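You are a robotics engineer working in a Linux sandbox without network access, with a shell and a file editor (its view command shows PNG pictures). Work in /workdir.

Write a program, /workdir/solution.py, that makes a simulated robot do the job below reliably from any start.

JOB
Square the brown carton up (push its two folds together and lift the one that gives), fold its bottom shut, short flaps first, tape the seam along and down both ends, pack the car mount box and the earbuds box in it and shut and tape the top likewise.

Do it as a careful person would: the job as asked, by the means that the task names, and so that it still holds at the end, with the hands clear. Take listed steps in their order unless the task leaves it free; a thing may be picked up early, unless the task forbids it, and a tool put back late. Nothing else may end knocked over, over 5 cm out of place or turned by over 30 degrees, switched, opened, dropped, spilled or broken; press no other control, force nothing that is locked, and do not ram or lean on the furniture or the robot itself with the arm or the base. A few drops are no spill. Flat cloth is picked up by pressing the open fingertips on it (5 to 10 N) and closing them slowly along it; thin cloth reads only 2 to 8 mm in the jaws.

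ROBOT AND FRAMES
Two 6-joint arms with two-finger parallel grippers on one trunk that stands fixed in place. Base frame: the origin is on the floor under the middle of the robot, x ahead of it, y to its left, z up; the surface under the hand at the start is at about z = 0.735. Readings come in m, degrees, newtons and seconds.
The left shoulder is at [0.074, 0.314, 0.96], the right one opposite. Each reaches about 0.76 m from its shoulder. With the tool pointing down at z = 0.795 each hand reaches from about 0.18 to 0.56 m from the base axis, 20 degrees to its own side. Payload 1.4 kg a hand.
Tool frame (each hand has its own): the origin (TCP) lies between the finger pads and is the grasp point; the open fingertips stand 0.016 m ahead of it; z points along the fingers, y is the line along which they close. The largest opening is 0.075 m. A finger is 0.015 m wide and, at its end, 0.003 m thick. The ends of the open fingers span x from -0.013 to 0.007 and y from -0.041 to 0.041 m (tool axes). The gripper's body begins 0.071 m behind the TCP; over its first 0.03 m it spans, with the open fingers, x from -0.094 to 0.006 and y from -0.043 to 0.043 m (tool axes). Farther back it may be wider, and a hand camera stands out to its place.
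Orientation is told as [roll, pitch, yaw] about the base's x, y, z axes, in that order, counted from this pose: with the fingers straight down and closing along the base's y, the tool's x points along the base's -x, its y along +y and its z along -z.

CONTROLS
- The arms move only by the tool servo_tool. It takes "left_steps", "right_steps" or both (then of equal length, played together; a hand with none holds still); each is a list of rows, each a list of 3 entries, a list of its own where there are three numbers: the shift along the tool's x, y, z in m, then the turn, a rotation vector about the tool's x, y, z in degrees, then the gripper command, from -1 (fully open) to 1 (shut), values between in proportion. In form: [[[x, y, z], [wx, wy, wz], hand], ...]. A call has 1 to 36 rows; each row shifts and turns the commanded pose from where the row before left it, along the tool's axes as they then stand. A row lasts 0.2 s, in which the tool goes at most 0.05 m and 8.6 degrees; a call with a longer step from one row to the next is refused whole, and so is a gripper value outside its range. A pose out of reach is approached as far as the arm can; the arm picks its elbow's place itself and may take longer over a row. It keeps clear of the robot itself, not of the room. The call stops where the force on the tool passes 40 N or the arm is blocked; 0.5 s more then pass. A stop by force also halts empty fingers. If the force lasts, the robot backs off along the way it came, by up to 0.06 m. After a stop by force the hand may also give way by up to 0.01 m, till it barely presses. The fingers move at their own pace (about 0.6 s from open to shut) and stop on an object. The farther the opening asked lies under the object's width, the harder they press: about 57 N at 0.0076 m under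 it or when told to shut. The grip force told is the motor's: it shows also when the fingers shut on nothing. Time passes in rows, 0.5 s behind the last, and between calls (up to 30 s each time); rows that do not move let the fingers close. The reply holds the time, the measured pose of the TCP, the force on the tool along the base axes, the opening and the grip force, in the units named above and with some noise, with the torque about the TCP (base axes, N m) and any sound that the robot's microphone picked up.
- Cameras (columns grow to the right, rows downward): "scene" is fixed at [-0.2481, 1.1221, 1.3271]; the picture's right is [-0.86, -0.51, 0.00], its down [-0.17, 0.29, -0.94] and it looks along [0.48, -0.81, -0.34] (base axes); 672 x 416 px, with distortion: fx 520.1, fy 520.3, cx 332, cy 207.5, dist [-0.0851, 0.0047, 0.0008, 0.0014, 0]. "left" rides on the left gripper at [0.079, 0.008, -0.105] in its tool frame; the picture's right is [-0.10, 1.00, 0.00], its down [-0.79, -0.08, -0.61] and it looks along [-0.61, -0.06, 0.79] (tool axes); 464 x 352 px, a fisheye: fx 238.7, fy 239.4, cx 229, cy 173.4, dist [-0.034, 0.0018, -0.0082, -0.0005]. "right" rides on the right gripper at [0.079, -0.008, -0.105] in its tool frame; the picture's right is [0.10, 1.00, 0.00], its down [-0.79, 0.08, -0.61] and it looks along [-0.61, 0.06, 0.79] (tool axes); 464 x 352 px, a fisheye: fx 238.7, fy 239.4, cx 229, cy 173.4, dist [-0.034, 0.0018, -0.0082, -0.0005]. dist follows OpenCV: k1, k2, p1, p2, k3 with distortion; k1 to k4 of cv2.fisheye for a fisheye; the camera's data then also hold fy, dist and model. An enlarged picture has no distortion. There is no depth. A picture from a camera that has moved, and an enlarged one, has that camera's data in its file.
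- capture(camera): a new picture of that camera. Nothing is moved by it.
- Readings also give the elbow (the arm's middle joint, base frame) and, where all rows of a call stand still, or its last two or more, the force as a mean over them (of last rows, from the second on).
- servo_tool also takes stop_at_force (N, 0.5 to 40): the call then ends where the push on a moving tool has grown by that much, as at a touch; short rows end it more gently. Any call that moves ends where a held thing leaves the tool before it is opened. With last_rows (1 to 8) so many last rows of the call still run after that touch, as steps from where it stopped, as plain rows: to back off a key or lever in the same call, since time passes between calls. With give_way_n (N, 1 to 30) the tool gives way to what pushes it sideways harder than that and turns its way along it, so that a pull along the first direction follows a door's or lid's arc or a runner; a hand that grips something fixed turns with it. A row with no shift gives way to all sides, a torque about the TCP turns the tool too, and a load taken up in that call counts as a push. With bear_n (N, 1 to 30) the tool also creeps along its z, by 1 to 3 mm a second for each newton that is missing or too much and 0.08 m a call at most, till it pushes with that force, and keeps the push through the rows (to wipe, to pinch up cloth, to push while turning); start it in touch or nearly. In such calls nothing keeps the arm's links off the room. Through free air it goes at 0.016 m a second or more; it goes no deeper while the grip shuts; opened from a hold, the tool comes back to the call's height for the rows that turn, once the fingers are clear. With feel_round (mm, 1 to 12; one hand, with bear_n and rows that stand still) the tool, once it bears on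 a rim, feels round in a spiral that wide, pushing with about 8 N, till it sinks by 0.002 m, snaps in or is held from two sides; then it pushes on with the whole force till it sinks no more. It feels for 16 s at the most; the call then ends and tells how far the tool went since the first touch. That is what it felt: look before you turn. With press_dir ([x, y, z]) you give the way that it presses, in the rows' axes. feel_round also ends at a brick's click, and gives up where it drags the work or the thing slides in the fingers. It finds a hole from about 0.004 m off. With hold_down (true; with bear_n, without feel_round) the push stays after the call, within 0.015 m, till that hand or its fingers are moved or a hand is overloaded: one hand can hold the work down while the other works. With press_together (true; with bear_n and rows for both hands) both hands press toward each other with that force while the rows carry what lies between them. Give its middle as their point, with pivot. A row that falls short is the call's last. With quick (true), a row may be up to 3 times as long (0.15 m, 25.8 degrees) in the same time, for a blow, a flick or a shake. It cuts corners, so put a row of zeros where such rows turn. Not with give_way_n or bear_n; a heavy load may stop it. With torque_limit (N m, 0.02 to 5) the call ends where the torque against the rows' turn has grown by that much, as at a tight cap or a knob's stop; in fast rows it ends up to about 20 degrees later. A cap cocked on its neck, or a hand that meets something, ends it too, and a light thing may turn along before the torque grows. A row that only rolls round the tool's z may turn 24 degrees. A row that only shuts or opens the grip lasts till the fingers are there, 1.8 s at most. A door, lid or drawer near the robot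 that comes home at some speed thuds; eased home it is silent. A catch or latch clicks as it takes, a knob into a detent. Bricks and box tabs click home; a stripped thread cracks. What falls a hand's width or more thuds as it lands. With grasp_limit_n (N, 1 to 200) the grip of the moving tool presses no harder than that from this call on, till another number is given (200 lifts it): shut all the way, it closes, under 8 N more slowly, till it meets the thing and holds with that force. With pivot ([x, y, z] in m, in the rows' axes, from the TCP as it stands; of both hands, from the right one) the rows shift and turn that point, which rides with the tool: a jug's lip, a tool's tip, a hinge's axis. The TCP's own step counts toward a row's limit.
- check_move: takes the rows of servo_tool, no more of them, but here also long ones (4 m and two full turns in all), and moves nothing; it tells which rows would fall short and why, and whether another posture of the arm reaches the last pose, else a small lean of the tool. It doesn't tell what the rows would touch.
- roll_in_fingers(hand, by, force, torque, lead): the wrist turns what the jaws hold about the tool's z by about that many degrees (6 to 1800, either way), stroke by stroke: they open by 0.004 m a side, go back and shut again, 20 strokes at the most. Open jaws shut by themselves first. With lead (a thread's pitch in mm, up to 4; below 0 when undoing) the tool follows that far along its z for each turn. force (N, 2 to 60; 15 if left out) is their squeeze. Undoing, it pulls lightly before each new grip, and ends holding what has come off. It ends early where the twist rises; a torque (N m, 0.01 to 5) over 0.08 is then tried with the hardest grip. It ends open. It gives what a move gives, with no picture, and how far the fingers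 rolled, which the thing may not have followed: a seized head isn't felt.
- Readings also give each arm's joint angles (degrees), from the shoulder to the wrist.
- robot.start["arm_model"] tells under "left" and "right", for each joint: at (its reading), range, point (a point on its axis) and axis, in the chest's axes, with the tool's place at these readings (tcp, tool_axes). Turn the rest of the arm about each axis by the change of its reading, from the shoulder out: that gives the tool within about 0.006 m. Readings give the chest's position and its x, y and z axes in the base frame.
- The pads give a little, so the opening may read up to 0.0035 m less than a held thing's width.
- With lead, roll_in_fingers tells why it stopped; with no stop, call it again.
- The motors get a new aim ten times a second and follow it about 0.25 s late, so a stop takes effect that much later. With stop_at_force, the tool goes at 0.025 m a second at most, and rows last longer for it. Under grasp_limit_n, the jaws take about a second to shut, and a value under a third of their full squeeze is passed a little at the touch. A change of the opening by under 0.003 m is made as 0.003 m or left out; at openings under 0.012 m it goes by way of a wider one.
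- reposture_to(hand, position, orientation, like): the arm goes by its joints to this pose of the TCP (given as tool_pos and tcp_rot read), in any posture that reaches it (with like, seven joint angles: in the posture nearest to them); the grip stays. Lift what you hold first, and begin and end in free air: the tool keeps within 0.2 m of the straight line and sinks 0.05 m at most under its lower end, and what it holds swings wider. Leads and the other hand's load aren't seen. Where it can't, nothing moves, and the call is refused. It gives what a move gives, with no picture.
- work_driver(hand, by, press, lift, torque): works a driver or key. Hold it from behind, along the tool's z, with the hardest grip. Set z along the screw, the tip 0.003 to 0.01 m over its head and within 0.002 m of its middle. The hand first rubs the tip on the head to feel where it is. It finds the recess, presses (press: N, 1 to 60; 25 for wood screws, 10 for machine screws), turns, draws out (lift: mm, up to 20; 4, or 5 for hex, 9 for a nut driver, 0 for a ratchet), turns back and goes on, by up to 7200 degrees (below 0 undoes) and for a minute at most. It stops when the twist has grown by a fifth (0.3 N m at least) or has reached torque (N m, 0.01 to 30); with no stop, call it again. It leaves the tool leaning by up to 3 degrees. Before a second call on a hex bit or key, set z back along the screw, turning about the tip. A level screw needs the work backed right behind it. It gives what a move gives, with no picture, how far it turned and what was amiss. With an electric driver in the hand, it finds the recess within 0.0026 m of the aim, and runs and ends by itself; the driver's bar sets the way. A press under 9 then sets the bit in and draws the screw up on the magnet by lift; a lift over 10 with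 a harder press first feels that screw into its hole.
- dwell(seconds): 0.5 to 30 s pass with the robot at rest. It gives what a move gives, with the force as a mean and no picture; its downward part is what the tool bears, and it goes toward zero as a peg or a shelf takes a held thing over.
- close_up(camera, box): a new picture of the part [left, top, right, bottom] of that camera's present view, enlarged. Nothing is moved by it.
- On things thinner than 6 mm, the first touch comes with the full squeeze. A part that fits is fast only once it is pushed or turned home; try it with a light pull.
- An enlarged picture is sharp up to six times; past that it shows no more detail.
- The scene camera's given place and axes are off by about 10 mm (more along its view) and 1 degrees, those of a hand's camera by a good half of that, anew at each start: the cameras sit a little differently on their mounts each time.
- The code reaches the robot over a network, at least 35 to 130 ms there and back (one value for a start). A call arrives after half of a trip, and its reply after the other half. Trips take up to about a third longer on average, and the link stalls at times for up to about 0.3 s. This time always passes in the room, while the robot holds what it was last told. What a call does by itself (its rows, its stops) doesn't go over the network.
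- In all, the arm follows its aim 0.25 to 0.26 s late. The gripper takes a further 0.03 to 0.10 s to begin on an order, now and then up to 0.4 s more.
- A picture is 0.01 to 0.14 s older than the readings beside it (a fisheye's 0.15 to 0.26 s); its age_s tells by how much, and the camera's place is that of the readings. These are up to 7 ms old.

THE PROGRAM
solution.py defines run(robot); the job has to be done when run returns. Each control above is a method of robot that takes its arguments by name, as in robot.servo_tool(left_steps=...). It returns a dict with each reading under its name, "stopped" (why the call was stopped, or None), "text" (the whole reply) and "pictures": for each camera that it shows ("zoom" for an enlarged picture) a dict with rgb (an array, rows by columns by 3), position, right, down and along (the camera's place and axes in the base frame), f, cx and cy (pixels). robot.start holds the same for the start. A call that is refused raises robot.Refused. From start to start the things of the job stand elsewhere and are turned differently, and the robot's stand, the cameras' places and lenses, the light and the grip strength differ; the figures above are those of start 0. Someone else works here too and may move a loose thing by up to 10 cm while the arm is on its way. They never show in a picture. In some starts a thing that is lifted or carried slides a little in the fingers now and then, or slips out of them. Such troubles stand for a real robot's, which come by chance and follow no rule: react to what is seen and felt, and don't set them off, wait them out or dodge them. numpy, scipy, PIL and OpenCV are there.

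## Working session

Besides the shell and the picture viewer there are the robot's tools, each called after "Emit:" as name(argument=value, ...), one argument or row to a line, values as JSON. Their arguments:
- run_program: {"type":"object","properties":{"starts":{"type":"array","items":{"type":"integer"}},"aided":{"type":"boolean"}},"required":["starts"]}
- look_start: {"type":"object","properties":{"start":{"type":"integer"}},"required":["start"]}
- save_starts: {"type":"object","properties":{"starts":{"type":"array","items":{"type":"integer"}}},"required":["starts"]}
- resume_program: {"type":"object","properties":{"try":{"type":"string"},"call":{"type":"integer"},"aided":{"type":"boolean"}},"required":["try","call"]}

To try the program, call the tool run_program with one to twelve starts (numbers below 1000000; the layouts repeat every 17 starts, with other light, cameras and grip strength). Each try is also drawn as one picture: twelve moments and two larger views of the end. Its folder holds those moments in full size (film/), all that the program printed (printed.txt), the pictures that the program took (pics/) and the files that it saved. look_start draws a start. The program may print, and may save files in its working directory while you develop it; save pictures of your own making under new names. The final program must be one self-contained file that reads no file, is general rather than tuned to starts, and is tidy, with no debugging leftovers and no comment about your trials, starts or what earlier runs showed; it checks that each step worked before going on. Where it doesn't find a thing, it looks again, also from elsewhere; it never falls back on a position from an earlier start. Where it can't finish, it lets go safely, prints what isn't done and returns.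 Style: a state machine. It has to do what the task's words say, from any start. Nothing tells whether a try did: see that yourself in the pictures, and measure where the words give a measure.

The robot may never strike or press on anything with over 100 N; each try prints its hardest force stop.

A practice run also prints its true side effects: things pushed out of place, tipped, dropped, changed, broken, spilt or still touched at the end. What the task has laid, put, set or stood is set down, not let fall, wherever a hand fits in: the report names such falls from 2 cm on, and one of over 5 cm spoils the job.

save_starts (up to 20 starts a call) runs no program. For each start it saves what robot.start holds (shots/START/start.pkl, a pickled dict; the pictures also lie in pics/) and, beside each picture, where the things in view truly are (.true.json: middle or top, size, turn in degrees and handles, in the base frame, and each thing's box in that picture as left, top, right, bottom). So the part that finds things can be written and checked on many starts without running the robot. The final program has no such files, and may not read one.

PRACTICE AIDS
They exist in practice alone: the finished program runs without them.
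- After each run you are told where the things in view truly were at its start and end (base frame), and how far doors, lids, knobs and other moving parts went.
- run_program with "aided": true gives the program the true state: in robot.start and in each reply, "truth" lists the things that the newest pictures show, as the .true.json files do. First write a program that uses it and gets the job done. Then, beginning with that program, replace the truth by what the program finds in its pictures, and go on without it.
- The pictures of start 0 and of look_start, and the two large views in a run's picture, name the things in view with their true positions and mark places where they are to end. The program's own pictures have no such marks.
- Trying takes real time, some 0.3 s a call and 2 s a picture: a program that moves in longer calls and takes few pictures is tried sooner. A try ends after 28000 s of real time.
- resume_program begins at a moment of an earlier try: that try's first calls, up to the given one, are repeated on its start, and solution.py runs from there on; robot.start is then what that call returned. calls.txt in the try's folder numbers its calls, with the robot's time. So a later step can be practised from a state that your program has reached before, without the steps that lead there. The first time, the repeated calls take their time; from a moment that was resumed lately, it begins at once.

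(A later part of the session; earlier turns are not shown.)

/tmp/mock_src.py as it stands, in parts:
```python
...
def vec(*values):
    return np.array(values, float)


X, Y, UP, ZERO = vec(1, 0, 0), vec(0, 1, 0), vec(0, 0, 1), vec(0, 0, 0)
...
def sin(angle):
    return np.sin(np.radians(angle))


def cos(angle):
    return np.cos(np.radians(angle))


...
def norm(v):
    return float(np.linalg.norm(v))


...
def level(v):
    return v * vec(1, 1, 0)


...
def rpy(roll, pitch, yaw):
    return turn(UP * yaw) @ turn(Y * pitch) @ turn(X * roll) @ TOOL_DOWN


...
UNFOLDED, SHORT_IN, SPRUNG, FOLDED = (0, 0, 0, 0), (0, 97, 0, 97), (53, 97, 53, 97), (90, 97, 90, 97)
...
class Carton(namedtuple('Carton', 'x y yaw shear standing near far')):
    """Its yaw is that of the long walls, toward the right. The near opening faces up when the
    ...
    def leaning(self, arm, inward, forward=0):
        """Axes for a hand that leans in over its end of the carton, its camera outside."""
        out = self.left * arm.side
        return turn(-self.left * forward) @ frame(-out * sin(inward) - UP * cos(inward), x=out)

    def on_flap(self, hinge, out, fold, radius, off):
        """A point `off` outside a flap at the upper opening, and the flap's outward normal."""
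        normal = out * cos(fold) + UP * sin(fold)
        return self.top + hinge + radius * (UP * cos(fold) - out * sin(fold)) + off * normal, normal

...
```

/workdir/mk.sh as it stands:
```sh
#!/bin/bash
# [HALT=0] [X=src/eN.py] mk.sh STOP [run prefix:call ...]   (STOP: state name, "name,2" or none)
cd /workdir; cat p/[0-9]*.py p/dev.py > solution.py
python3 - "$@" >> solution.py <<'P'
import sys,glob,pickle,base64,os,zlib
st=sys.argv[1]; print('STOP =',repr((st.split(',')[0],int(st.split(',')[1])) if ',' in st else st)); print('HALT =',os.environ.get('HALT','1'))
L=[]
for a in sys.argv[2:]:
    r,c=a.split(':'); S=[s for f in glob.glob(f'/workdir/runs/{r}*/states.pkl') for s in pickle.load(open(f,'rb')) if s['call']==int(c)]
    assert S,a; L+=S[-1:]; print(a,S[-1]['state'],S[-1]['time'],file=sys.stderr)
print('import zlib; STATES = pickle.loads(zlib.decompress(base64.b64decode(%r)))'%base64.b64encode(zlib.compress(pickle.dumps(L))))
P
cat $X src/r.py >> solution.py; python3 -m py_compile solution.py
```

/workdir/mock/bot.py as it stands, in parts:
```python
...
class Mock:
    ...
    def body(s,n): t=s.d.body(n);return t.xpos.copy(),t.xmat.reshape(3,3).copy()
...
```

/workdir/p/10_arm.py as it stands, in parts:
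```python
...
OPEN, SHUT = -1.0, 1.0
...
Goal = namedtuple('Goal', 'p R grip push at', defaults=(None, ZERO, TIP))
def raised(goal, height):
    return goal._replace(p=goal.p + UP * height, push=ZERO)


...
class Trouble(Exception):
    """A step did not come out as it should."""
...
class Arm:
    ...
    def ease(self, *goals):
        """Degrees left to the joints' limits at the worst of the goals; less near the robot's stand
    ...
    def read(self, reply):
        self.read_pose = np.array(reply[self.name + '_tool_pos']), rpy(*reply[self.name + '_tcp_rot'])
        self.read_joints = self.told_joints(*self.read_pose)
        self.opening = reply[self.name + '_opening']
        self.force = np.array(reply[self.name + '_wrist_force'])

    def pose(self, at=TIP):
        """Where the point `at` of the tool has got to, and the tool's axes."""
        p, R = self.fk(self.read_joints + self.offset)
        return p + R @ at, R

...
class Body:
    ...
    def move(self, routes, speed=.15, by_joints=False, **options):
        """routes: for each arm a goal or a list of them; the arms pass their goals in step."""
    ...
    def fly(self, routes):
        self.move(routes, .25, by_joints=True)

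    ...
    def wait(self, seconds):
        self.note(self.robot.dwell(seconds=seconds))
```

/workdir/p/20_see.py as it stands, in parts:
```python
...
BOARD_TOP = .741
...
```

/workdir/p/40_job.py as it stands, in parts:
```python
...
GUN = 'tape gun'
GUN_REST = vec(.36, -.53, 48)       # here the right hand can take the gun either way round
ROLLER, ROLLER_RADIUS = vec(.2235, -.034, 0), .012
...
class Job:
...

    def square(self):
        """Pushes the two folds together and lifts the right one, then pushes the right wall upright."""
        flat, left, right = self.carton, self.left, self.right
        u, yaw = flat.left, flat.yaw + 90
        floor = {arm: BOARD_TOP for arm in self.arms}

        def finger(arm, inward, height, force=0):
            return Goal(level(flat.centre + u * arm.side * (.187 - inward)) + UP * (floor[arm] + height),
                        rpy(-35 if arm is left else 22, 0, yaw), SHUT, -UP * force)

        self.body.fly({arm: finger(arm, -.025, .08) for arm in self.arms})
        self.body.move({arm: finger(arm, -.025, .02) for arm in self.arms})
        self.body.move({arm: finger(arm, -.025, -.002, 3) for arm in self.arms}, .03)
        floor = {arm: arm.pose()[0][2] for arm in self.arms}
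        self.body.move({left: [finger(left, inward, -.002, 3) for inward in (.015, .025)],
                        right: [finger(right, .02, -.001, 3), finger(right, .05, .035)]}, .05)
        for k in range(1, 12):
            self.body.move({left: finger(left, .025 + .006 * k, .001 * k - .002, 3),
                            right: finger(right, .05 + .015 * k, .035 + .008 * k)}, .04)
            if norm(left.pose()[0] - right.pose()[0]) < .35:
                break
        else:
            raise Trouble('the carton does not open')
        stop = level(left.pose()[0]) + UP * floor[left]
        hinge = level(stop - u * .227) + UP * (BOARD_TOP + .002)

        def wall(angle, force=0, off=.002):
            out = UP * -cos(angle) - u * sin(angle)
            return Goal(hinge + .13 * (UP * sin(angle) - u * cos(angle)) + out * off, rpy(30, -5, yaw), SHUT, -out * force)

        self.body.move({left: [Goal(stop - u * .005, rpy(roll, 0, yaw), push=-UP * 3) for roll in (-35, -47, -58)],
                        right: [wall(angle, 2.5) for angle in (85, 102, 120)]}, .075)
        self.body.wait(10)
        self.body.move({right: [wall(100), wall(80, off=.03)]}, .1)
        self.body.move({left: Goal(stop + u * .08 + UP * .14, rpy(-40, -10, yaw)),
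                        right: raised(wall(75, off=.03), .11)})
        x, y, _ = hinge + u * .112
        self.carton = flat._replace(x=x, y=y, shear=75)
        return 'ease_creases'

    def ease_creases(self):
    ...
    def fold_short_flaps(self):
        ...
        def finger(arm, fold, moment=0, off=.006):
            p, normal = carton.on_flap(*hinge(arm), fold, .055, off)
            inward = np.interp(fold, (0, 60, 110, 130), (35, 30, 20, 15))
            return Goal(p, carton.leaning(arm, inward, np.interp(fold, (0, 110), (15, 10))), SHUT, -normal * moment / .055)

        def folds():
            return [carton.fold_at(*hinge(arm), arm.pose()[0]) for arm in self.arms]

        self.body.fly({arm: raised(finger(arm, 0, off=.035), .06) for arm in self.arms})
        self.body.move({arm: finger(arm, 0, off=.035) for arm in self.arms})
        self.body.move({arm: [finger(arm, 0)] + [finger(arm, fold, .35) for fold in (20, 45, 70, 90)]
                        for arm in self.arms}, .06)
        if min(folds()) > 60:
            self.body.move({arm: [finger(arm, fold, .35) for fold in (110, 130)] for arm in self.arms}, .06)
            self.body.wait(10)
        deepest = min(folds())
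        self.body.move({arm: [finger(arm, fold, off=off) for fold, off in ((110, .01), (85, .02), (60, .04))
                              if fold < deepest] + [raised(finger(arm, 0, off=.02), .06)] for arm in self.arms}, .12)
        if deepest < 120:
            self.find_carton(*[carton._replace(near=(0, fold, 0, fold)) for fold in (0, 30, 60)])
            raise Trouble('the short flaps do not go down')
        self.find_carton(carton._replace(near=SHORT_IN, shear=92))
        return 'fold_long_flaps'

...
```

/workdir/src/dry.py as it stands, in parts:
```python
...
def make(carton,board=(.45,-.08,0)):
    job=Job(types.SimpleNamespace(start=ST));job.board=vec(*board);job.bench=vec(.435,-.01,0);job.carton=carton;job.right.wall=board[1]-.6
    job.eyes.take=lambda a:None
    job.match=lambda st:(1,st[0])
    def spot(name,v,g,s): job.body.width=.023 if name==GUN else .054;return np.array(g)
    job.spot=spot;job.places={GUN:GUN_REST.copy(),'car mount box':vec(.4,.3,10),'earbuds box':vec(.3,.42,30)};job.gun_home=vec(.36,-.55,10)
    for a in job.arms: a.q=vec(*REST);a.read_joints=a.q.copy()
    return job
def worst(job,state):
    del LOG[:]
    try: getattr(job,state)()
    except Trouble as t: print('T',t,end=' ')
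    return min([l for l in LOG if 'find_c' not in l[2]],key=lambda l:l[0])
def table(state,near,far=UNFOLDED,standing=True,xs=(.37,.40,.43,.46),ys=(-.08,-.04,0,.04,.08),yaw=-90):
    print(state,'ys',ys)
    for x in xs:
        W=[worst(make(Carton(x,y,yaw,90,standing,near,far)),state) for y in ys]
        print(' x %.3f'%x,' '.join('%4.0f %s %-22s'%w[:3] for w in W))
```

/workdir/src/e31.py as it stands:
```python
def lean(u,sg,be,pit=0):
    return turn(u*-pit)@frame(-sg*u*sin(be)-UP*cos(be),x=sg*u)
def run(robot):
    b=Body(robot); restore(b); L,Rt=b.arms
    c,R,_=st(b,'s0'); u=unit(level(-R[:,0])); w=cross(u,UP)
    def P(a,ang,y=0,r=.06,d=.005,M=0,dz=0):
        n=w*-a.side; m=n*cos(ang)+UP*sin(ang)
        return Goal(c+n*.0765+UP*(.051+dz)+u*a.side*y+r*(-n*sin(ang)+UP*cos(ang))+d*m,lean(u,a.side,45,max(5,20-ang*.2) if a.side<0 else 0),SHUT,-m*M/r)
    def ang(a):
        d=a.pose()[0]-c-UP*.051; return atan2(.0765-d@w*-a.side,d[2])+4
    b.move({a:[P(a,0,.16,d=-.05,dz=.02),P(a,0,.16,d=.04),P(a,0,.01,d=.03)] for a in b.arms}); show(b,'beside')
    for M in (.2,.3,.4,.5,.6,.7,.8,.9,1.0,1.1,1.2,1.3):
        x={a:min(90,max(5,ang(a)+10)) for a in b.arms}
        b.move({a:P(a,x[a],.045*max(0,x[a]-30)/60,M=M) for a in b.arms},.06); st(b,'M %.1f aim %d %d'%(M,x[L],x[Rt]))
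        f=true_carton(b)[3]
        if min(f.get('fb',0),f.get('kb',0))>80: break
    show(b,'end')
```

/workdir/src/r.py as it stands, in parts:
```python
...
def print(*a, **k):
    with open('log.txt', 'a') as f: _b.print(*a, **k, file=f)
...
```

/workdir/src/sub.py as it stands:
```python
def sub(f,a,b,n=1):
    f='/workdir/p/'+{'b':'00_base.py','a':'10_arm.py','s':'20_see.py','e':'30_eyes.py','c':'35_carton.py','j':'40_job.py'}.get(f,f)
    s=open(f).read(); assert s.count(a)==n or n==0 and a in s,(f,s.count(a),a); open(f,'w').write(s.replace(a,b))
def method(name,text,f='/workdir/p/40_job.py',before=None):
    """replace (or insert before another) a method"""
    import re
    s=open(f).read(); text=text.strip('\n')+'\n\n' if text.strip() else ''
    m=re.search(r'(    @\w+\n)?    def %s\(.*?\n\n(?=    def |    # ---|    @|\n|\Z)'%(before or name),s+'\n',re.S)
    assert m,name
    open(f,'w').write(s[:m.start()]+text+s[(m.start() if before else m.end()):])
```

```bash
cd /workdir && python3 - <<'E'
exec(open('/workdir/src/sub.py').read())
sub('j','GUN_REST = vec(.36, -.53, 48) ','GUN_REST = vec(.39, -.44, 55) ')
method('square','''
    def square(self):
        """Pushes the two folds together and lifts the right one, then pushes the right wall upright."""
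        flat, left, right = self.carton, self.left, self.right
        u, yaw = flat.left, flat.yaw + 90

        def finger(arm, p, push=ZERO, lean=28):
            return Goal(p, rpy(-lean * arm.side, 0, yaw), SHUT, push)

        beside = {arm: level(flat.centre + u * arm.side * .205) + UP * BOARD_TOP for arm in self.arms}
        self.body.fly({arm: finger(arm, p + UP * .08) for arm, p in beside.items()})
        self.body.move({arm: finger(arm, p + UP * .018) for arm, p in beside.items()})
        self.body.move({arm: finger(arm, p - UP * .002, -UP * 3) for arm, p in beside.items()}, .03)
        start = right.pose()[0] + UP * .003
        self.body.move({right: [finger(right, start), finger(right, start + u * .035, u * 2)]}, .04)
        stop = left.pose()[0]
        span = norm(stop - right.pose()[0])
        for force in np.arange(6, 33, 2.5):
            tilt = np.interp(force, (6, 11, 32), (3, 9, 14))
            way = u * cos(tilt) - UP * sin(tilt)
            self.body.move({left: finger(left, stop, -u * force * .8 - UP * 2),
                            right: finger(right, stop - way * span, way * force)}, .04)
            if norm(left.pose()[0] - right.pose()[0]) < span - .018:
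                break
        else:
            raise Trouble('the carton does not open')
        stop = left.pose()[0]
        hinge = level(stop - u * .227) + UP * (BOARD_TOP + .002)

        def wall(angle, force=0, off=.002):
            out = UP * -cos(angle) - u * sin(angle)
            return Goal(hinge + .13 * (UP * sin(angle) - u * cos(angle)) + out * off, rpy(30, -5, yaw), SHUT, -out * force)

        self.body.move({left: [finger(left, stop, -UP * 3 - u, lean) for lean in (35, 47, 58)],
                        right: [wall(angle, 2.5) for angle in (85, 102, 120)]}, .075)
        self.body.wait(10)
        self.body.move({right: [wall(100), wall(80, off=.03)]}, .1)
        self.body.move({left: Goal(stop + u * .08 + UP * .14, rpy(-40, -10, yaw)),
                        right: raised(wall(75, off=.03), .11)})
        x, y, _ = hinge + u * .112
        self.carton = flat._replace(x=x, y=y, shear=75)
        return 'ease_creases'
''')
sub('j','(0, 60, 110, 130), (35, 30, 20, 15)','(0, 60, 110, 145), (35, 30, 20, 16)')
sub('j','for fold in (110, 130)]','for fold in (110, 128, 143)]')
sub('j','((110, .01), (85, .02), (60, .04))','((135, .006), (110, .01), (85, .02), (60, .04))')
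sub('j','if deepest < 120:','if deepest < 135:')
E
cat >> src/r.py <<'E'
_load_job = load_job
def load_job(job, D):
    _load_job(job, D)
    if job.board is not None: job.right.wall = job.board[1] - .6
E
./mk.sh spin 055_start12:83 055_start5:63;  python3 - <<'E'
exec(open('/workdir/src/dry.py').read())
table('tape',SPRUNG);table('tape',SPRUNG,FOLDED)
print(worst(make(Carton(.435,-.12,-90,2,False,UNFOLDED,UNFOLDED)),'square'))
E
```

```text
tape ys (-0.08, -0.04, 0, 0.04, 0.08)
 x 0.370   18 r rest:190                 18 r rest:190                 18 r rest:190                 18 r rest:190                 13 l tape:462              
 x 0.400   18 r rest:190                 18 r rest:190                 18 r rest:190                 15 l tape:462                 11 l tape:462              
 x 0.430   17 l tape:462                 17 l tape:462                 15 l tape:462                 12 l tape:462                  8 l tape:463              
 x 0.460    9 l tape:462                 10 l tape:462                  9 l tape:462                  7 l tape:463                  3 l tape:462              
tape ys (-0.08, -0.04, 0, 0.04, 0.08)
 x 0.370   17 r roll:496                 12 r roll:496                  8 r roll:496                  6 r roll:496                  6 r roll:496              
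 x 0.400   18 r rest:190                 17 r roll:496                 13 r roll:496                 12 r roll:496                 12 r roll:496              
 x 0.430   18 r rest:190                 18 r rest:190                 18 r rest:190                 18 r roll:496                 18 r roll:496              
 x 0.460   18 r rest:190                 18 r rest:190                 18 r rest:190                 18 r rest:190                 18 r rest:190              
T the carton does not open (np.float64(25.007600381657483), 'r', 'square:292', array([ 0.435, -0.325,  0.821]), array([28.,  0.,  0.]), array([-15.,  45.,  79.,  63.,  63., -17.]))
055_start12:83 square 125.7
055_start5:63 square 92.0
```

Emit:
resume_program(
  try="055_start12",
  call=83,
  aided=true,
)

```text
start 12: the program ran to its end; ended at 263 s after 55 calls; force stops 0; side effects: none; picture: runs/056_start12/film.png
truly, at the start (base frame, m): brown carton middle [0.327, -0.257, 0.743], turned -14.0 degrees; car mount box middle [0.261, 0.039, 0.765], turned 18.0 degrees; brown carton inside top [0.316, -0.3, 0.819], turned -14.0 degrees; earbuds box middle [0.416, -0.012, 0.757], turned -47.0 degrees; brown carton left bottom flap middle [0.272, -0.331, 0.749], turned to 0.0 degrees (shut 90.0, open 0.0); brown carton front bottom flap middle [0.305, -0.343, 0.743], turned to 0.0 degrees (shut 90.0, open 0.0); brown carton left wall middle [0.293, -0.249, 0.749], turned to 2.0 degrees (shut 90.0, open 0.0); packing board middle [0.387, -0.32, 0.738], turned -89.0 degrees; brown carton left top flap middle [0.313, -0.166, 0.749], turned to 0.0 degrees (shut 90.0, open 0.0); brown carton front top flap middle [0.348, -0.171, 0.743], turned to 0.0 degrees (shut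 90.0, open 0.0); short pink lead middle [0.418, 0.488, 0.737]; brown carton back bottom flap middle [0.451, -0.38, 0.752], turned to 0.0 degrees (shut 90.0, open 0.0); brown carton back wall middle [0.472, -0.293, 0.752], turned to 178.0 degrees (shut 90.0, open 0.0); narrow pink plug middle [0.502, 0.469, 0.739], turned -90.0 degrees; brown carton back top flap middle [0.494, -0.207, 0.752], turned to 0.0 degrees (shut 90.0, open 0.0); wide pink plug middle [0.501, 0.509, 0.739], turned -90.0 degrees
truly, at the end (base frame, m): brown carton middle [0.391, -0.03, 0.867], turned -104.0 degrees; car mount box middle [0.306, 0.217, 0.759], turned 88.0 degrees; brown carton inside top [0.465, -0.049, 0.912], turned -104.0 degrees; earbuds box middle [0.446, 0.217, 0.751], turned 90.0 degrees; brown carton front bottom flap middle [0.395, -0.032, 0.956], turned to 7.2 degrees (shut 90.0, open 0.0); brown carton right bottom flap middle [0.447, -0.117, 0.91], turned to 95.7 degrees (shut 90.0, open 0.0); brown carton back bottom flap middle [0.511, -0.054, 0.941], turned to 53.1 degrees (shut 90.0, open 0.0); brown carton right wall middle [0.439, -0.155, 0.867], turned to 92.0 degrees (shut 90.0, open 0.0); brown carton left bottom flap middle [0.485, 0.026, 0.906], turned to 101.8 degrees (shut 90.0, open 0.0); brown carton left wall middle [0.492, 0.063, 0.867], turned to 92.0 degrees (shut 90.0, open 0.0); brown carton back wall middle [0.541, -0.062, 0.867], turned to 88.0 degrees (shut 90.0, open 0.0); brown carton right top flap middle [0.439, -0.155, 0.783], turned to 0.0 degrees (shut 90.0, open 0.0); brown carton front top flap middle [0.39, -0.03, 0.779], turned to -1.1 degrees (shut 90.0, open 0.0); brown carton left top flap middle [0.492, 0.062, 0.783], turned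 to 0.7 degrees (shut 90.0, open 0.0); brown carton back top flap middle [0.54, -0.061, 0.779], turned to 1.3 degrees (shut 90.0, open 0.0); packing board middle [0.387, -0.32, 0.738], turned -89.0 degrees
truly, parts that move: brown carton left bottom flap turns from 90 (shut) to 0 (open) degrees: 0 at the start, 0 to 168 on the way, 101.8 at the end; brown carton front bottom flap turns from 90 (shut) to 0 (open) degrees: 0 at the start, -4.2 to 16.5 on the way, 7.2 at the end; brown carton left wall turns from 90 (shut) to 0 (open) degrees: 2 at the start, 2 to 135 on the way, 92 at the end; brown carton left top flap turns from 90 (shut) to 0 (open) degrees: 0 at the start, 0 to 0.8 on the way, 0.7 at the end; brown carton front top flap turns from 90 (shut) to 0 (open) degrees: 0 at the start, -3.3 to 9.8 on the way, -1.1 at the end; brown carton back bottom flap turns from 90 (shut) to 0 (open) degrees: 0 at the start, -15.1 to 90.6 on the way, 53.1 at the end; brown carton back wall turns from 90 (shut) to 0 (open) degrees: 178 at the start, 45 to 178 on the way, 88 at the end; brown carton back top flap turns from 90 (shut) to 0 (open) degrees: 0 at the start, 0 to 10.7 on the way, 1.3 at the end
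```

```bash
cd /workdir; grep -v "  spot" runs/056_start12/log.txt | cut -c1-200; grep -E " square| fold_long" runs/056_start12/trace.txt | cut -c1-150 | tail -n +5
```

```text
== square t=126 call 83
== ease_creases t=156 call 97
  see #100 q=0.72 (0.440 -0.070 yaw -88 sh 70 ly (0, 0, 0, 0)) 3.1s TRUE [ 0.449 -0.071  0.817] yaw -90 top [ 1. -0.  0.] wall 73 {}
  see #108 q=0.76 (0.439 -0.048 yaw -90 sh 92 ly (0, 0, 0, 0)) 3.1s TRUE [ 0.449 -0.045  0.82 ] yaw -90 top [ 1. -0.  0.] wall 92 {}
== tip_up t=193 call 108
  see #119 q=0.76 (0.433 -0.040 yaw -88 sh 100 UP (0, 0, 0, 0)) 2.0s TRUE [ 0.441 -0.042  0.867] yaw -87 top [-0. -0. -1.] wall 81 {'kb': 1, 'ft': 2}
== fold_short_flaps t=216 call 119
  see #128 q=0.57 (0.440 -0.044 yaw -88 sh 93 UP (0, 97, 0, 97)) 1.1s TRUE [ 0.445 -0.046  0.867] yaw -89 top [ 0.  0. -1.] wall 88 {'kb': -1, 'kt': 1, 'fb': -2, 'ft': 1, 'lb': 102, 'rb': 96}
== fold_long_flaps t=241 call 128
  see #138 q=0.63 (0.457 -0.042 yaw -103 sh 93 UP (53, 97, 15, 97)) 3.9s TRUE [ 0.466 -0.046  0.867] yaw -104 top [-0. -0. -1.] wall 92 {'kb': 53, 'kt': 1, 'fb': 7, 'ft': -1, 'lb': 102, 'rb': 96}
TROUBLE t=263 call 138 the long flaps do not go down
#86 t=131 square:1119 l n=4 p [0.43  0.068 0.742] rpy [-28.   1.   1.] err [-3.  2.  3.] rot [0. 1. 0.] F [-0.  0.  7.] o 0.000
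#86 t=131 square:1119 r n=4 p [ 0.433 -0.347  0.74 ] rpy [27.  0.  0.] err [-2. -3.  1.] rot [-1.  0.  0.] F [-2.  1.  6.] o 0.000
#87 t=132 square:1121 r n=6 p [ 0.434 -0.311  0.747] rpy [29. -0.  0.] err [1. 1. 4.] rot [ 1. -0. -0.] F [ 5. -5. -2.] o 0.000
#88 t=134 square:1127 l n=3 p [0.43  0.064 0.745] rpy [-28.  -0.   0.] err [-0. -4.  3.] rot [-0. -0. -0.] F [ 4.  4. -1.] o 0.000
#88 t=134 square:1127 r n=3 p [ 0.433 -0.308  0.764] rpy [29. -0.  0.] err [1. 2. 2.] rot [ 1. -0. -0.] F [ 4. -8. -3.] o 0.000
#89 t=135 square:1127 l n=3 p [0.429 0.064 0.745] rpy [-29.  -0.   0.] err [-0. -4.  3.] rot [-1. -0. -0.] F [ 3.  6. -1.] o 0.000
#89 t=135 square:1127 r n=3 p [ 0.433 -0.305  0.784] rpy [29. -0.  0.] err [0. 4. 2.] rot [ 1. -0. -0.] F [ 0. -9. -2.] o 0.000
#90 t=136 square:1127 l n=3 p [0.43  0.063 0.745] rpy [-29.  -0.   0.] err [-0. -4.  3.] rot [-1. -0. -0.] F [-1.  8. -0.] o 0.000
#90 t=136 square:1127 r n=3 p [ 0.435 -0.301  0.806] rpy [29. -1.  0.] err [3. 5. 4.] rot [ 1. -1. -0.] F [ -3. -10.   1.] o 0.000
#91 t=137 square:1127 l n=1 p [0.429 0.063 0.745] rpy [-29.  -0.   0.] err [-0. -5.  3.] rot [-1. -0. -0.] F [-3. 12. -2.] o 0.000
#91 t=137 square:1127 r n=1 p [ 0.436 -0.299  0.811] rpy [30. -1.  0.] err [4. 6. 6.] rot [ 2. -1. -0.] F [  2. -12.   0.] o 0.000
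#92 t=138 square:1127 l n=1 p [0.43  0.062 0.746] rpy [-29.  -1.  -0.] err [-0. -6.  4.] rot [-1. -1. -0.] F [-2. 13. -2.] o 0.000
#92 t=138 square:1127 r n=1 p [ 0.437 -0.297  0.816] rpy [30. -1.  0.] err [5. 8. 6.] rot [ 2. -1. -0.] F [  1. -14.   1.] o 0.000
#93 t=138 square:1127 l n=1 p [0.43  0.06  0.746] rpy [-29.  -1.  -0.] err [ 1. -8.  4.] rot [-1. -1. -1.] F [-2. 15. -1.] o 0.000
#93 t=138 square:1127 r n=1 p [ 0.436 -0.27   0.842] rpy [37. -1. -1.] err [ 4. 34. 29.] rot [ 9. -1. -1.] F [  0. -15.  10.] o 0.000
#94 t=142 square:1140 l n=16 p [0.43  0.065 0.744] rpy [-58.   1.   1.] err [-1.  5. -2.] rot [0. 1. 0.] F [1. 2. 4.] o 0.000
#94 t=142 square:1140 r n=16 p [ 0.436 -0.087  0.872] rpy [34. -6.  1.] err [ 4. 16. 15.] rot [ 4. -1.  1.] F [-2. -0.  5.] o 0.000
#96 t=155 square:1143 r n=7 p [ 0.431 -0.22   0.866] rpy [30. -5.  0.] err [-1. -1. -0.] rot [-0.  0.  0.] F [-6.  1.  0.] o 0.000
#97 t=156 square:1144 l n=6 p [0.431 0.139 0.891] rpy [-41. -11.   0.] err [ 1. -1.  5.] rot [-1. -1. -0.] F [ 0. -1. -2.] o 0.000
#97 t=156 square:1144 r n=6 p [ 0.431 -0.231  0.973] rpy [30. -5.  1.] err [-1. -1.  2.] rot [-0. -0.  0.] F [-5.  2. -3.] o 0.000
#129 t=244 fold_long_flaps:1251 l n=7 p [ 0.325 -0.017  1.02 ] rpy [  3. -45. -91.] err [-2. -1.  2.] rot [-0.  0. -1.] F [ 2. -2.  2.] o 0.000
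#129 t=244 fold_long_flaps:1251 r n=7 p [ 0.552 -0.072  1.021] rpy [-30. -41. 113.] err [ 0. -0.  3.] rot [-0. -0.  0.] F [1. 0. 1.] o 0.000
#130 t=245 fold_long_flaps:1252 l n=2 p [ 0.335 -0.017  0.981] rpy [  3. -46. -91.] err [-2. -2.  3.] rot [-1. -0. -1.] F [ 2. -2.  2.] o 0.000
#130 t=245 fold_long_flaps:1252 r n=2 p [ 0.541 -0.073  0.979] rpy [-30. -41. 113.] err [-1. -0.  1.] rot [-0. -0.  0.] F [5. 1. 2.] o 0.000
#131 t=246 fold_long_flaps:1253 l n=1 p [ 0.335 -0.017  0.978] rpy [  3. -45. -90.] err [-2. -1.  0.] rot [-0.  0. -1.] F [-1. -0.  2.] o 0.000
#131 t=246 fold_long_flaps:1253 r n=1 p [ 0.542 -0.073  0.978] rpy [-30. -41. 113.] err [-1. -0. -0.] rot [-0. -0.  0.] F [4. 0. 0.] o 0.000
#132 t=250 fold_long_flaps:1254 l n=16 p [ 0.397 -0.005  0.926] rpy [ -6. -42. -84.] err [-25.   7.   3.] rot [ 3.  5. -1.] F [-4.  2. 17.] o 0.000
#132 t=250 fold_long_flaps:1254 r n=16 p [ 0.462 -0.082  0.918] rpy [-12. -42. 100.] err [ 5. -7. -5.] rot [-2. -1. -1.] F [ 1. -0. 12.] o 0.000
#133 t=250 fold_long_flaps:1260 l n=1 p [ 0.397 -0.005  0.926] rpy [ -6. -42. -84.] err [-25.   7.   3.] rot [ 3.  5. -1.] F [-4.  1. 20.] o 0.000
#133 t=250 fold_long_flaps:1260 r n=1 p [ 0.46  -0.083  0.917] rpy [-12. -42.  99.] err [ 3. -8. -6.] rot [-2. -1. -1.] F [ 0. -1. 12.] o 0.000
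#135 t=261 fold_long_flaps:1262 l n=7 p [ 0.381 -0.014  1.039] rpy [  1. -45. -89.] err [-1. -1.  2.] rot [-0. -0. -0.] F [ 3. -1. -0.] o 0.000
#135 t=261 fold_long_flaps:1262 r n=7 p [ 0.487 -0.074  1.034] rpy [-18. -44. 104.] err [-1.  0. -1.] rot [ 0.  0. -0.] F [0. 1. 0.] o 0.000
```

```bash
cd /workdir && python3 - <<'E'
exec(open('/workdir/src/dry.py').read())
job=make(None)
for x,y in ((.42,0),(.445,.02),(.445,-.04)):
  c=Carton(x,y,-88,90,True,SHORT_IN,UNFOLDED)
  for lean in (40,45,50):
    out=[]
    for fw in (0,5,10,15,22):
        m=[]
        for arm in job.arms:
            h=(-c.away*arm.side*.0765,-c.away*arm.side)
            p,n=c.on_flap(*h,0,.06,.03);g=Goal(p+c.left*arm.side*.03,c.leaning(arm,lean,-fw*arm.side))
            m.append((round(arm.ease(g)),round(arm.ease(raised(g,.04)))))
        out.append(m[::-1] if fw==22 else m[1])
    print(x,y,lean,out)
E
sed -n 1,60p src/e31.py | grep -n -i -A22 "long" | head -60
```

```text
0.42 0 40 [(-25, -42), (-4, -27), (20, -13), (33, 18), [(46, 35), (22, 12)]]
0.42 0 45 [(-17, -34), (12, -20), (27, 8), (38, 25), [(50, 40), (28, 19)]]
0.42 0 50 [(1, -25), (20, -9), (32, 18), (42, 30), [(48, 44), (34, 25)]]
0.445 0.02 40 [(-47, -63), (-32, -48), (-17, -33), (13, -18), [(33, 19), (15, 6)]]
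0.445 0.02 45 [(-38, -54), (-24, -40), (1, -25), (21, -4), [(37, 25), (21, 12)]]
0.445 0.02 50 [(-30, -45), (-16, -31), (13, -18), (27, 11), [(41, 30), (27, 18)]]
0.445 -0.04 40 [(-37, -53), (-21, -38), (7, -23), (25, 5), [(41, 29), (21, 11)]]
0.445 -0.04 45 [(-30, -46), (-15, -32), (15, -17), (29, 13), [(44, 33), (29, 19)]]
0.445 -0.04 50 [(-24, -40), (0, -25), (21, -5), (33, 19), [(44, 36), (37, 28)]]
```

```bash
cd /workdir; ls; wc -l p/*.py; cat mk.sh; cat src/sub.py
```

```text
__pycache__
mk.sh
mock
mont.py
p
pics
runs
shots
solution.py
src
start0
v
   77 p/00_base.py
  256 p/10_arm.py
  277 p/20_see.py
  166 p/30_eyes.py
   49 p/35_carton.py
  636 p/40_job.py
   90 p/dev.py
 1551 total
#!/bin/bash
# [HALT=0] [X=src/eN.py] mk.sh STOP [run prefix:call ...]   (STOP: state name, "name,2" or none)
cd /workdir; cat p/[0-9]*.py p/dev.py > solution.py
python3 - "$@" >> solution.py <<'P'
import sys,glob,pickle,base64,os,zlib
st=sys.argv[1]; print('STOP =',repr((st.split(',')[0],int(st.split(',')[1])) if ',' in st else st)); print('HALT =',os.environ.get('HALT','1'))
L=[]
for a in sys.argv[2:]:
    r,c=a.split(':'); S=[s for f in glob.glob(f'/workdir/runs/{r}*/states.pkl') for s in pickle.load(open(f,'rb')) if s['call']==int(c)]
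    assert S,a; L+=S[-1:]; print(a,S[-1]['state'],S[-1]['time'],file=sys.stderr)
print('import zlib; STATES = pickle.loads(zlib.decompress(base64.b64decode(%r)))'%base64.b64encode(zlib.compress(pickle.dumps(L))))
P
cat $X src/r.py >> solution.py; python3 -m py_compile solution.py
def sub(f,a,b,n=1):
    f='/workdir/p/'+{'b':'00_base.py','a':'10_arm.py','s':'20_see.py','e':'30_eyes.py','c':'35_carton.py','j':'40_job.py'}.get(f,f)
    s=open(f).read(); assert s.count(a)==n or n==0 and a in s,(f,s.count(a),a); open(f,'w').write(s.replace(a,b))
def method(name,text,f='/workdir/p/40_job.py',before=None):
    """replace (or insert before another) a method"""
    import re
    s=open(f).read(); text=text.strip('\n')+'\n\n' if text.strip() else ''
    m=re.search(r'(    @\w+\n)?    def %s\(.*?\n\n(?=    def |    # ---|    @|\n|\Z)'%(before or name),s+'\n',re.S)
    assert m,name
    open(f,'w').write(s[:m.start()]+text+s[(m.start() if before else m.end()):])
```

```bash
cd /workdir; cat p/00_base.py p/10_arm.py
```

```text
"""Squares a flat carton up, tapes its bottom, packs two boxes in it and tapes its top."""
import itertools
from collections import namedtuple

import cv2
import numpy as np
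from scipy import ndimage, optimize
from scipy.spatial.transform import Rotation


# ---------------------------------------------------------------- geometry (m, degrees)

def vec(*values):
    return np.array(values, float)


X, Y, UP, ZERO = vec(1, 0, 0), vec(0, 1, 0), vec(0, 0, 1), vec(0, 0, 0)
TOOL_DOWN = np.diag([-1.0, 1.0, -1.0])


def sin(angle):
    return np.sin(np.radians(angle))


def cos(angle):
    return np.cos(np.radians(angle))


def atan2(y, x):
    return np.degrees(np.arctan2(y, x))


def wrap(angle, period=360):
    return (angle + period / 2) % period - period / 2


def norm(v):
    return float(np.linalg.norm(v))


def unit(v):
    return np.asarray(v, float) / norm(v)


def cross(a, b):
    return vec(a[1] * b[2] - a[2] * b[1], a[2] * b[0] - a[0] * b[2], a[0] * b[1] - a[1] * b[0])


def level(v):
    return v * vec(1, 1, 0)


def heading(angle):
    return vec(cos(angle), sin(angle), 0)


def turn(rotvec):
    return cv2.Rodrigues(np.radians(np.asarray(rotvec, float)))[0]


def rotvec(R):
    return np.degrees(Rotation.from_matrix(R).as_rotvec())


def rpy(roll, pitch, yaw):
    return turn(UP * yaw) @ turn(Y * pitch) @ turn(X * roll) @ TOOL_DOWN


def angles(R):
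    return Rotation.from_matrix(R @ TOOL_DOWN).as_euler('xyz', degrees=True)


def frame(z, x=None, y=None):
    """Axes with the given z, and x or y as near as can be to the one given."""
    z = unit(z)
    x = unit(x - z * (x @ z)) if y is None else unit(cross(y, z))
    return np.stack([x, cross(z, x), z], 1)


# ---------------------------------------------------------------- the arms

JOINT_LOW, JOINT_HIGH = vec(-148, -88, 24, -88, 2, -118), vec(173, 118, 175, 88, 178, 118)
STIFFNESS = vec(80, 80, 80, 10, 10, 10)          # N m / rad
DEAD_BAND = vec(.25, .55, .6, .55, .53, .4)     # degrees of command that friction swallows
LOAD_FRICTION = 0.05                             # and this share of the load's deflection
DROOP = vec(0, .28, .05, -.1, 0, 0)
TIP, WRIST = vec(0, 0, .016), vec(-.044, 0, -.1663)
OPEN, SHUT = -1.0, 1.0
HAND = vec((-.094, -.068, -.06), (-.094, .068, -.06), (.006, -.043, -.07), (.006, .043, -.07),
           (.103, -.022, -.1), (.103, .022, -.1), (.103, 0, -.132), (-.075, 0, -.2), (-.013, 0, -.2))

# A place for the point `at` of the tool, which pushes on the world with `push` when it is there.
Goal = namedtuple('Goal', 'p R grip push at', defaults=(None, ZERO, TIP))


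def raised(goal, height):
    return goal._replace(p=goal.p + UP * height, push=ZERO)


def backed(goal, distance):
    """The goal drawn back along the fingers."""
    return goal._replace(p=goal.p - goal.R[:, 2] * distance, push=ZERO)


class Trouble(Exception):
    """A step did not come out as it should."""


def gap(width):
    """The gripper command for an opening."""
    return float(np.clip(1 - 2 * width / .075, OPEN, SHUT))


class Arm:
    """One soft arm. It plans in true joint angles and adds what load, push and friction take."""

    def __init__(self, name, reply):
        self.name = name
        self.side = 1.0 if name == 'left' else -1.0
        self.shoulder = vec(.06, .3 * self.side, .96)
        self.offset = np.zeros(6)       # true joint angles less those read
        self.shift = ZERO               # the shoulder's true place less the one told
        self.wall = -np.inf             # its y
        self.trim = np.zeros(6)
        self.lag = np.zeros(6)
        self.weight, self.weight_at = 0.0, ZERO
        self.grip = OPEN
        self.read(reply)
        self.resync()

    def chain(self, q):
        """The TCP's pose, and a point on each joint's axis and that axis."""
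        links = ((-self.side * UP, 0, vec(.02, 0, 0)), (Y, 0, vec(0, 0, .264)),
                 (Y, -90, vec(.245, 0, .06)), (Y, -90, vec(0, 0, -.074)),
                 (self.side * X, -90, ZERO), (self.side * UP, 0, WRIST))
        p, R, points, axes = self.shoulder + self.shift, np.eye(3), [], []
        for angle, (axis, zero, link) in zip(q, links):
            points.append(p)
            axes.append(R @ axis)
            R = R @ turn(axis * (angle + zero))
            p = p + R @ link
        return p, R @ TOOL_DOWN, np.array(points), np.array(axes)

    def fk(self, q):
        return self.chain(q)[:2]

    def ik(self, p, R):
        """Joint angles for a pose of the TCP, and the degrees left to the nearest limit."""
        wrist = p + R @ WRIST - self.shoulder - self.shift
        azimuth = atan2(wrist[1], wrist[0])
        local = turn(-UP * azimuth) @ R
        pitch = atan2(-local[0, 2], -local[2, 2])
        roll = np.degrees(np.arcsin(np.clip(local[1, 2], -1, 1)))
        rest = (turn(Y * pitch) @ turn(X * roll)).T @ local @ TOOL_DOWN
        out, up = np.hypot(*wrist[:2]) - .02 + .074 * sin(pitch), wrist[2] + .074 * cos(pitch)
        upper, fore = .264, np.hypot(.245, .06)
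        stretch = (out ** 2 + up ** 2 - upper ** 2 - fore ** 2) / (2 * upper * fore)
        bend = np.degrees(np.arccos(np.clip(stretch, -1, 1)))
        q2 = atan2(out, up) - atan2(fore * sin(bend), upper + fore * cos(bend))
        q3 = bend + atan2(.06, .245)
        q = vec(-self.side * azimuth, q2, q3, wrap(pitch + 180 - q2 - q3), 90 + self.side * roll,
                self.side * atan2(rest[1, 0], rest[0, 0]))
        elbow = bend - 12 if stretch < 1 else -12 - 100 * (stretch - 1)
        return q, min((q - JOINT_LOW).min(), (JOINT_HIGH - q).min(), elbow)

    def joints(self, goal):
        return self.ik(goal.p - goal.R @ goal.at, goal.R)[0]

    def ease(self, *goals):
        """Degrees left to the joints' limits at the worst of the goals; less near the robot's stand
        and near the wall on its right."""
        margins = []
        for goal in goals:
            p = goal.p - goal.R @ goal.at
            x, _, z = np.maximum(p + HAND @ goal.R.T - (.15, 0, .87), 0).T
            to_wall = (p + goal.R @ WRIST)[1] - .09 - self.wall
            margins += [self.ik(p, goal.R)[1], np.hypot(x, z).min() * 600 - 10, to_wall * 600]
        return min(margins)

    def posture(self, q, grip=None):
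        return Goal(*self.fk(np.array(q, float)), grip, at=ZERO)

    def pointing(self, p, grip=SHUT, push=ZERO, at=TIP):
        """A goal for a fingertip, with the hand leaning as it comes naturally so far from the shoulder."""
        x, y, _ = p - self.shoulder
        return Goal(p, rpy(0, -np.clip((np.hypot(x, y) - .26) * 135, 10, 50), atan2(y, x)), grip, push, at)

    def deflection(self, q, force, at):
        """Degrees by which each joint's command must lead for the point `at` to exert a force."""
        p, R, points, axes = self.chain(q)
        return np.degrees(np.cross(axes, p + R @ at - points) @ force / STIFFNESS)

    def told_joints(self, p, R):
        """The joint readings that go with a pose as the robot tells it."""
        return self.ik(p + self.shift, R)[0]

    def calibrate(self, offset, shift):
        self.q = self.q + offset - self.offset
        self.offset, self.shift = offset, shift

    def read(self, reply):
        self.read_pose = np.array(reply[self.name + '_tool_pos']), rpy(*reply[self.name + '_tcp_rot'])
        self.read_joints = self.told_joints(*self.read_pose)
        self.opening = reply[self.name + '_opening']
        self.force = np.array(reply[self.name + '_wrist_force'])

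    def pose(self, at=TIP):
        """Where the point `at` of the tool has got to, and the tool's axes."""
        p, R = self.fk(self.read_joints + self.offset)
        return p + R @ at, R

    def resync(self):
        """After a stop the robot's commanded pose is the measured one."""
        self.command = self.read_pose
        self.q = self.read_joints + self.offset
        self.lead = np.zeros(6)

    def row(self, q, lead, grip):
        """The servo row to the joint angles q, with `lead` more for a push."""
        self.lag = np.clip(self.lag + (q + lead - self.q - self.lead) / .4, -1, 1)
        self.q, self.lead, self.grip = q, lead, grip
        bent = lead + self.deflection(q, UP * self.weight, self.weight_at)
        aim = q - self.offset - DROOP + self.trim + bent
        band = DEAD_BAND + LOAD_FRICTION * abs(bent)
        band[1] += .9 * max(0, sin(q[1]))
        aim += self.lag * band
        p, R = self.fk(np.clip(aim, JOINT_LOW + 1.5, JOINT_HIGH - 1.5))
        p0, R0 = self.command
        shift, spin = R0.T @ (p - self.shift - p0), rotvec(R0.T @ R)
        share = 1 / max(1, norm(shift) / .049, norm(spin) / 8.4)
        self.command = p0 + R0 @ shift * share, R0 @ turn(spin * share)
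        return [(shift * share).tolist(), (spin * share).tolist(), float(grip)]

    def leg(self, q0, goal, shares, by_joints):
        """Joint angles along a straight line to the goal, in space or in the joints."""
        if by_joints:
            q1 = self.joints(goal)
            return [q0 + (q1 - q0) * s for s in shares]
        p, R = self.fk(q0)
        p, spin = p + R @ goal.at, rotvec(R.T @ goal.R)
        return [self.joints(goal._replace(p=p + (goal.p - p) * s, R=R @ turn(spin * s)))
                for s in shares]

    def duration(self, q0, lead0, goal, by_joints, speed):
        """Rows that a leg takes at a speed in m/s."""
        poses = [self.fk(q) for q in self.leg(q0, goal, np.linspace(0, 1, 5), by_joints)]
        far = sum(norm(b[0] + b[1] @ goal.at - a[0] - a[1] @ goal.at) for a, b in zip(poses, poses[1:]))
        tcp = sum(norm(b[0] - a[0]) for a, b in zip(poses, poses[1:]))
        spin = sum(norm(rotvec(a[1].T @ b[1])) for a, b in zip(poses, poses[1:]))
        lead = self.deflection(self.joints(goal), goal.push, goal.at)
        return int(np.ceil(max(1, far / speed / .2, tcp / .04, spin / min(7.5, 3 + speed * 40),
                               abs(lead - lead0).max() / 3.5)))


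class Body:
    """Both arms, moved together through lists of goals."""

    def __init__(self, robot):
        self.robot = robot
        self.left, self.right = self.arms = Arm('left', robot.start), Arm('right', robot.start)
        self.time, self.sounds = 0.0, ''

    def note(self, reply):
        self.time = reply.get('time_s', self.time)
        self.sounds += str(reply.get('heard', ''))
        for arm in self.arms:
            if arm.name + '_tool_pos' in reply:
                arm.read(reply)
        return reply

    def play(self, plans, **options):
        """Runs each arm's list of (joints, lead, grip) points."""
        for first in range(0, len(next(iter(plans.values()))), 36):
            rows = {arm.name + '_steps': [arm.row(*point) for point in plan[first:first + 36]]
                    for arm, plan in plans.items()}
            reply = self.note(self.robot.servo_tool(**rows, **options))
            short = [arm for arm in plans if reply['stopped'] or f'\n{arm.name} hand' in '\n' + reply['text']]
            for arm in short:
                arm.resync()
            if short:
                raise Trouble(reply['stopped'] or 'a pose was out of reach')

    def anchor(self, arm):
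        """In free air: makes the robot's commanded pose the one that is on record here."""
        p, R = arm.command
        q = arm.told_joints(p, R)
        self.note(self.robot.reposture_to(hand=arm.name, position=p.tolist(), orientation=angles(R).tolist(),
                                          like=np.insert(q, 2, 0).tolist()))

    def move(self, routes, speed=.15, by_joints=False, **options):
        """routes: for each arm a goal or a list of them; the arms pass their goals in step."""
        routes = {arm: [route] if isinstance(route, Goal) else route for arm, route in routes.items()}
        plans = {arm: [(arm.q, arm.lead, arm.grip)] for arm in routes}
        for k in range(max(map(len, routes.values()))):
            goals = {arm: route[min(k, len(route) - 1)] for arm, route in routes.items()}
            count = max(arm.duration(*plans[arm][-1][:2], goal, by_joints, speed)
                        for arm, goal in goals.items())
            shares = np.arange(1, count + 1) / count
            for arm, goal in goals.items():
                q0, lead0, grip = plans[arm][-1]
                path = arm.leg(q0, goal, shares, by_joints)
                lead = arm.deflection(path[-1], goal.push, goal.at)
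                grip = grip if goal.grip is None else goal.grip
                plans[arm] += [(q, lead0 + (lead - lead0) * s, grip) for q, s in zip(path, shares)]
        self.play({arm: plan[1:] for arm, plan in plans.items()}, **options)

    def fly(self, routes):
        self.move(routes, .25, by_joints=True)

    def insist(self, goals, speed, most=.03):
        """Pushes on, level, by what each hand falls short of its goal. Gives the goals as moved."""
        aims = dict(goals)
        for _ in range(3):
            misses = {arm: level(goal.p - arm.pose(goal.at)[0]) for arm, goal in goals.items()}
            if max(map(norm, misses.values())) < .004:
                break
            for arm, goal in goals.items():
                aims[arm] = goal._replace(p=goal.p + np.clip(aims[arm].p - goal.p + misses[arm], -most, most))
            self.move(aims, speed)
        return aims

    def settle(self, *arms):
        """In free air: takes out what is left between the planned and the reached angles."""
        for arm in arms:
            error = arm.q - arm.read_joints - arm.offset
            arm.trim = np.clip(arm.trim + .7 * error, -4, 4)
        self.play({arm: [(arm.q, arm.lead, arm.grip)] for arm in arms})

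    def grip(self, arm, grip, rows=4, **options):
        self.play({arm: [(arm.q, arm.lead, grip)] * rows}, **options)

    def wait(self, seconds):
        self.note(self.robot.dwell(seconds=seconds))
```

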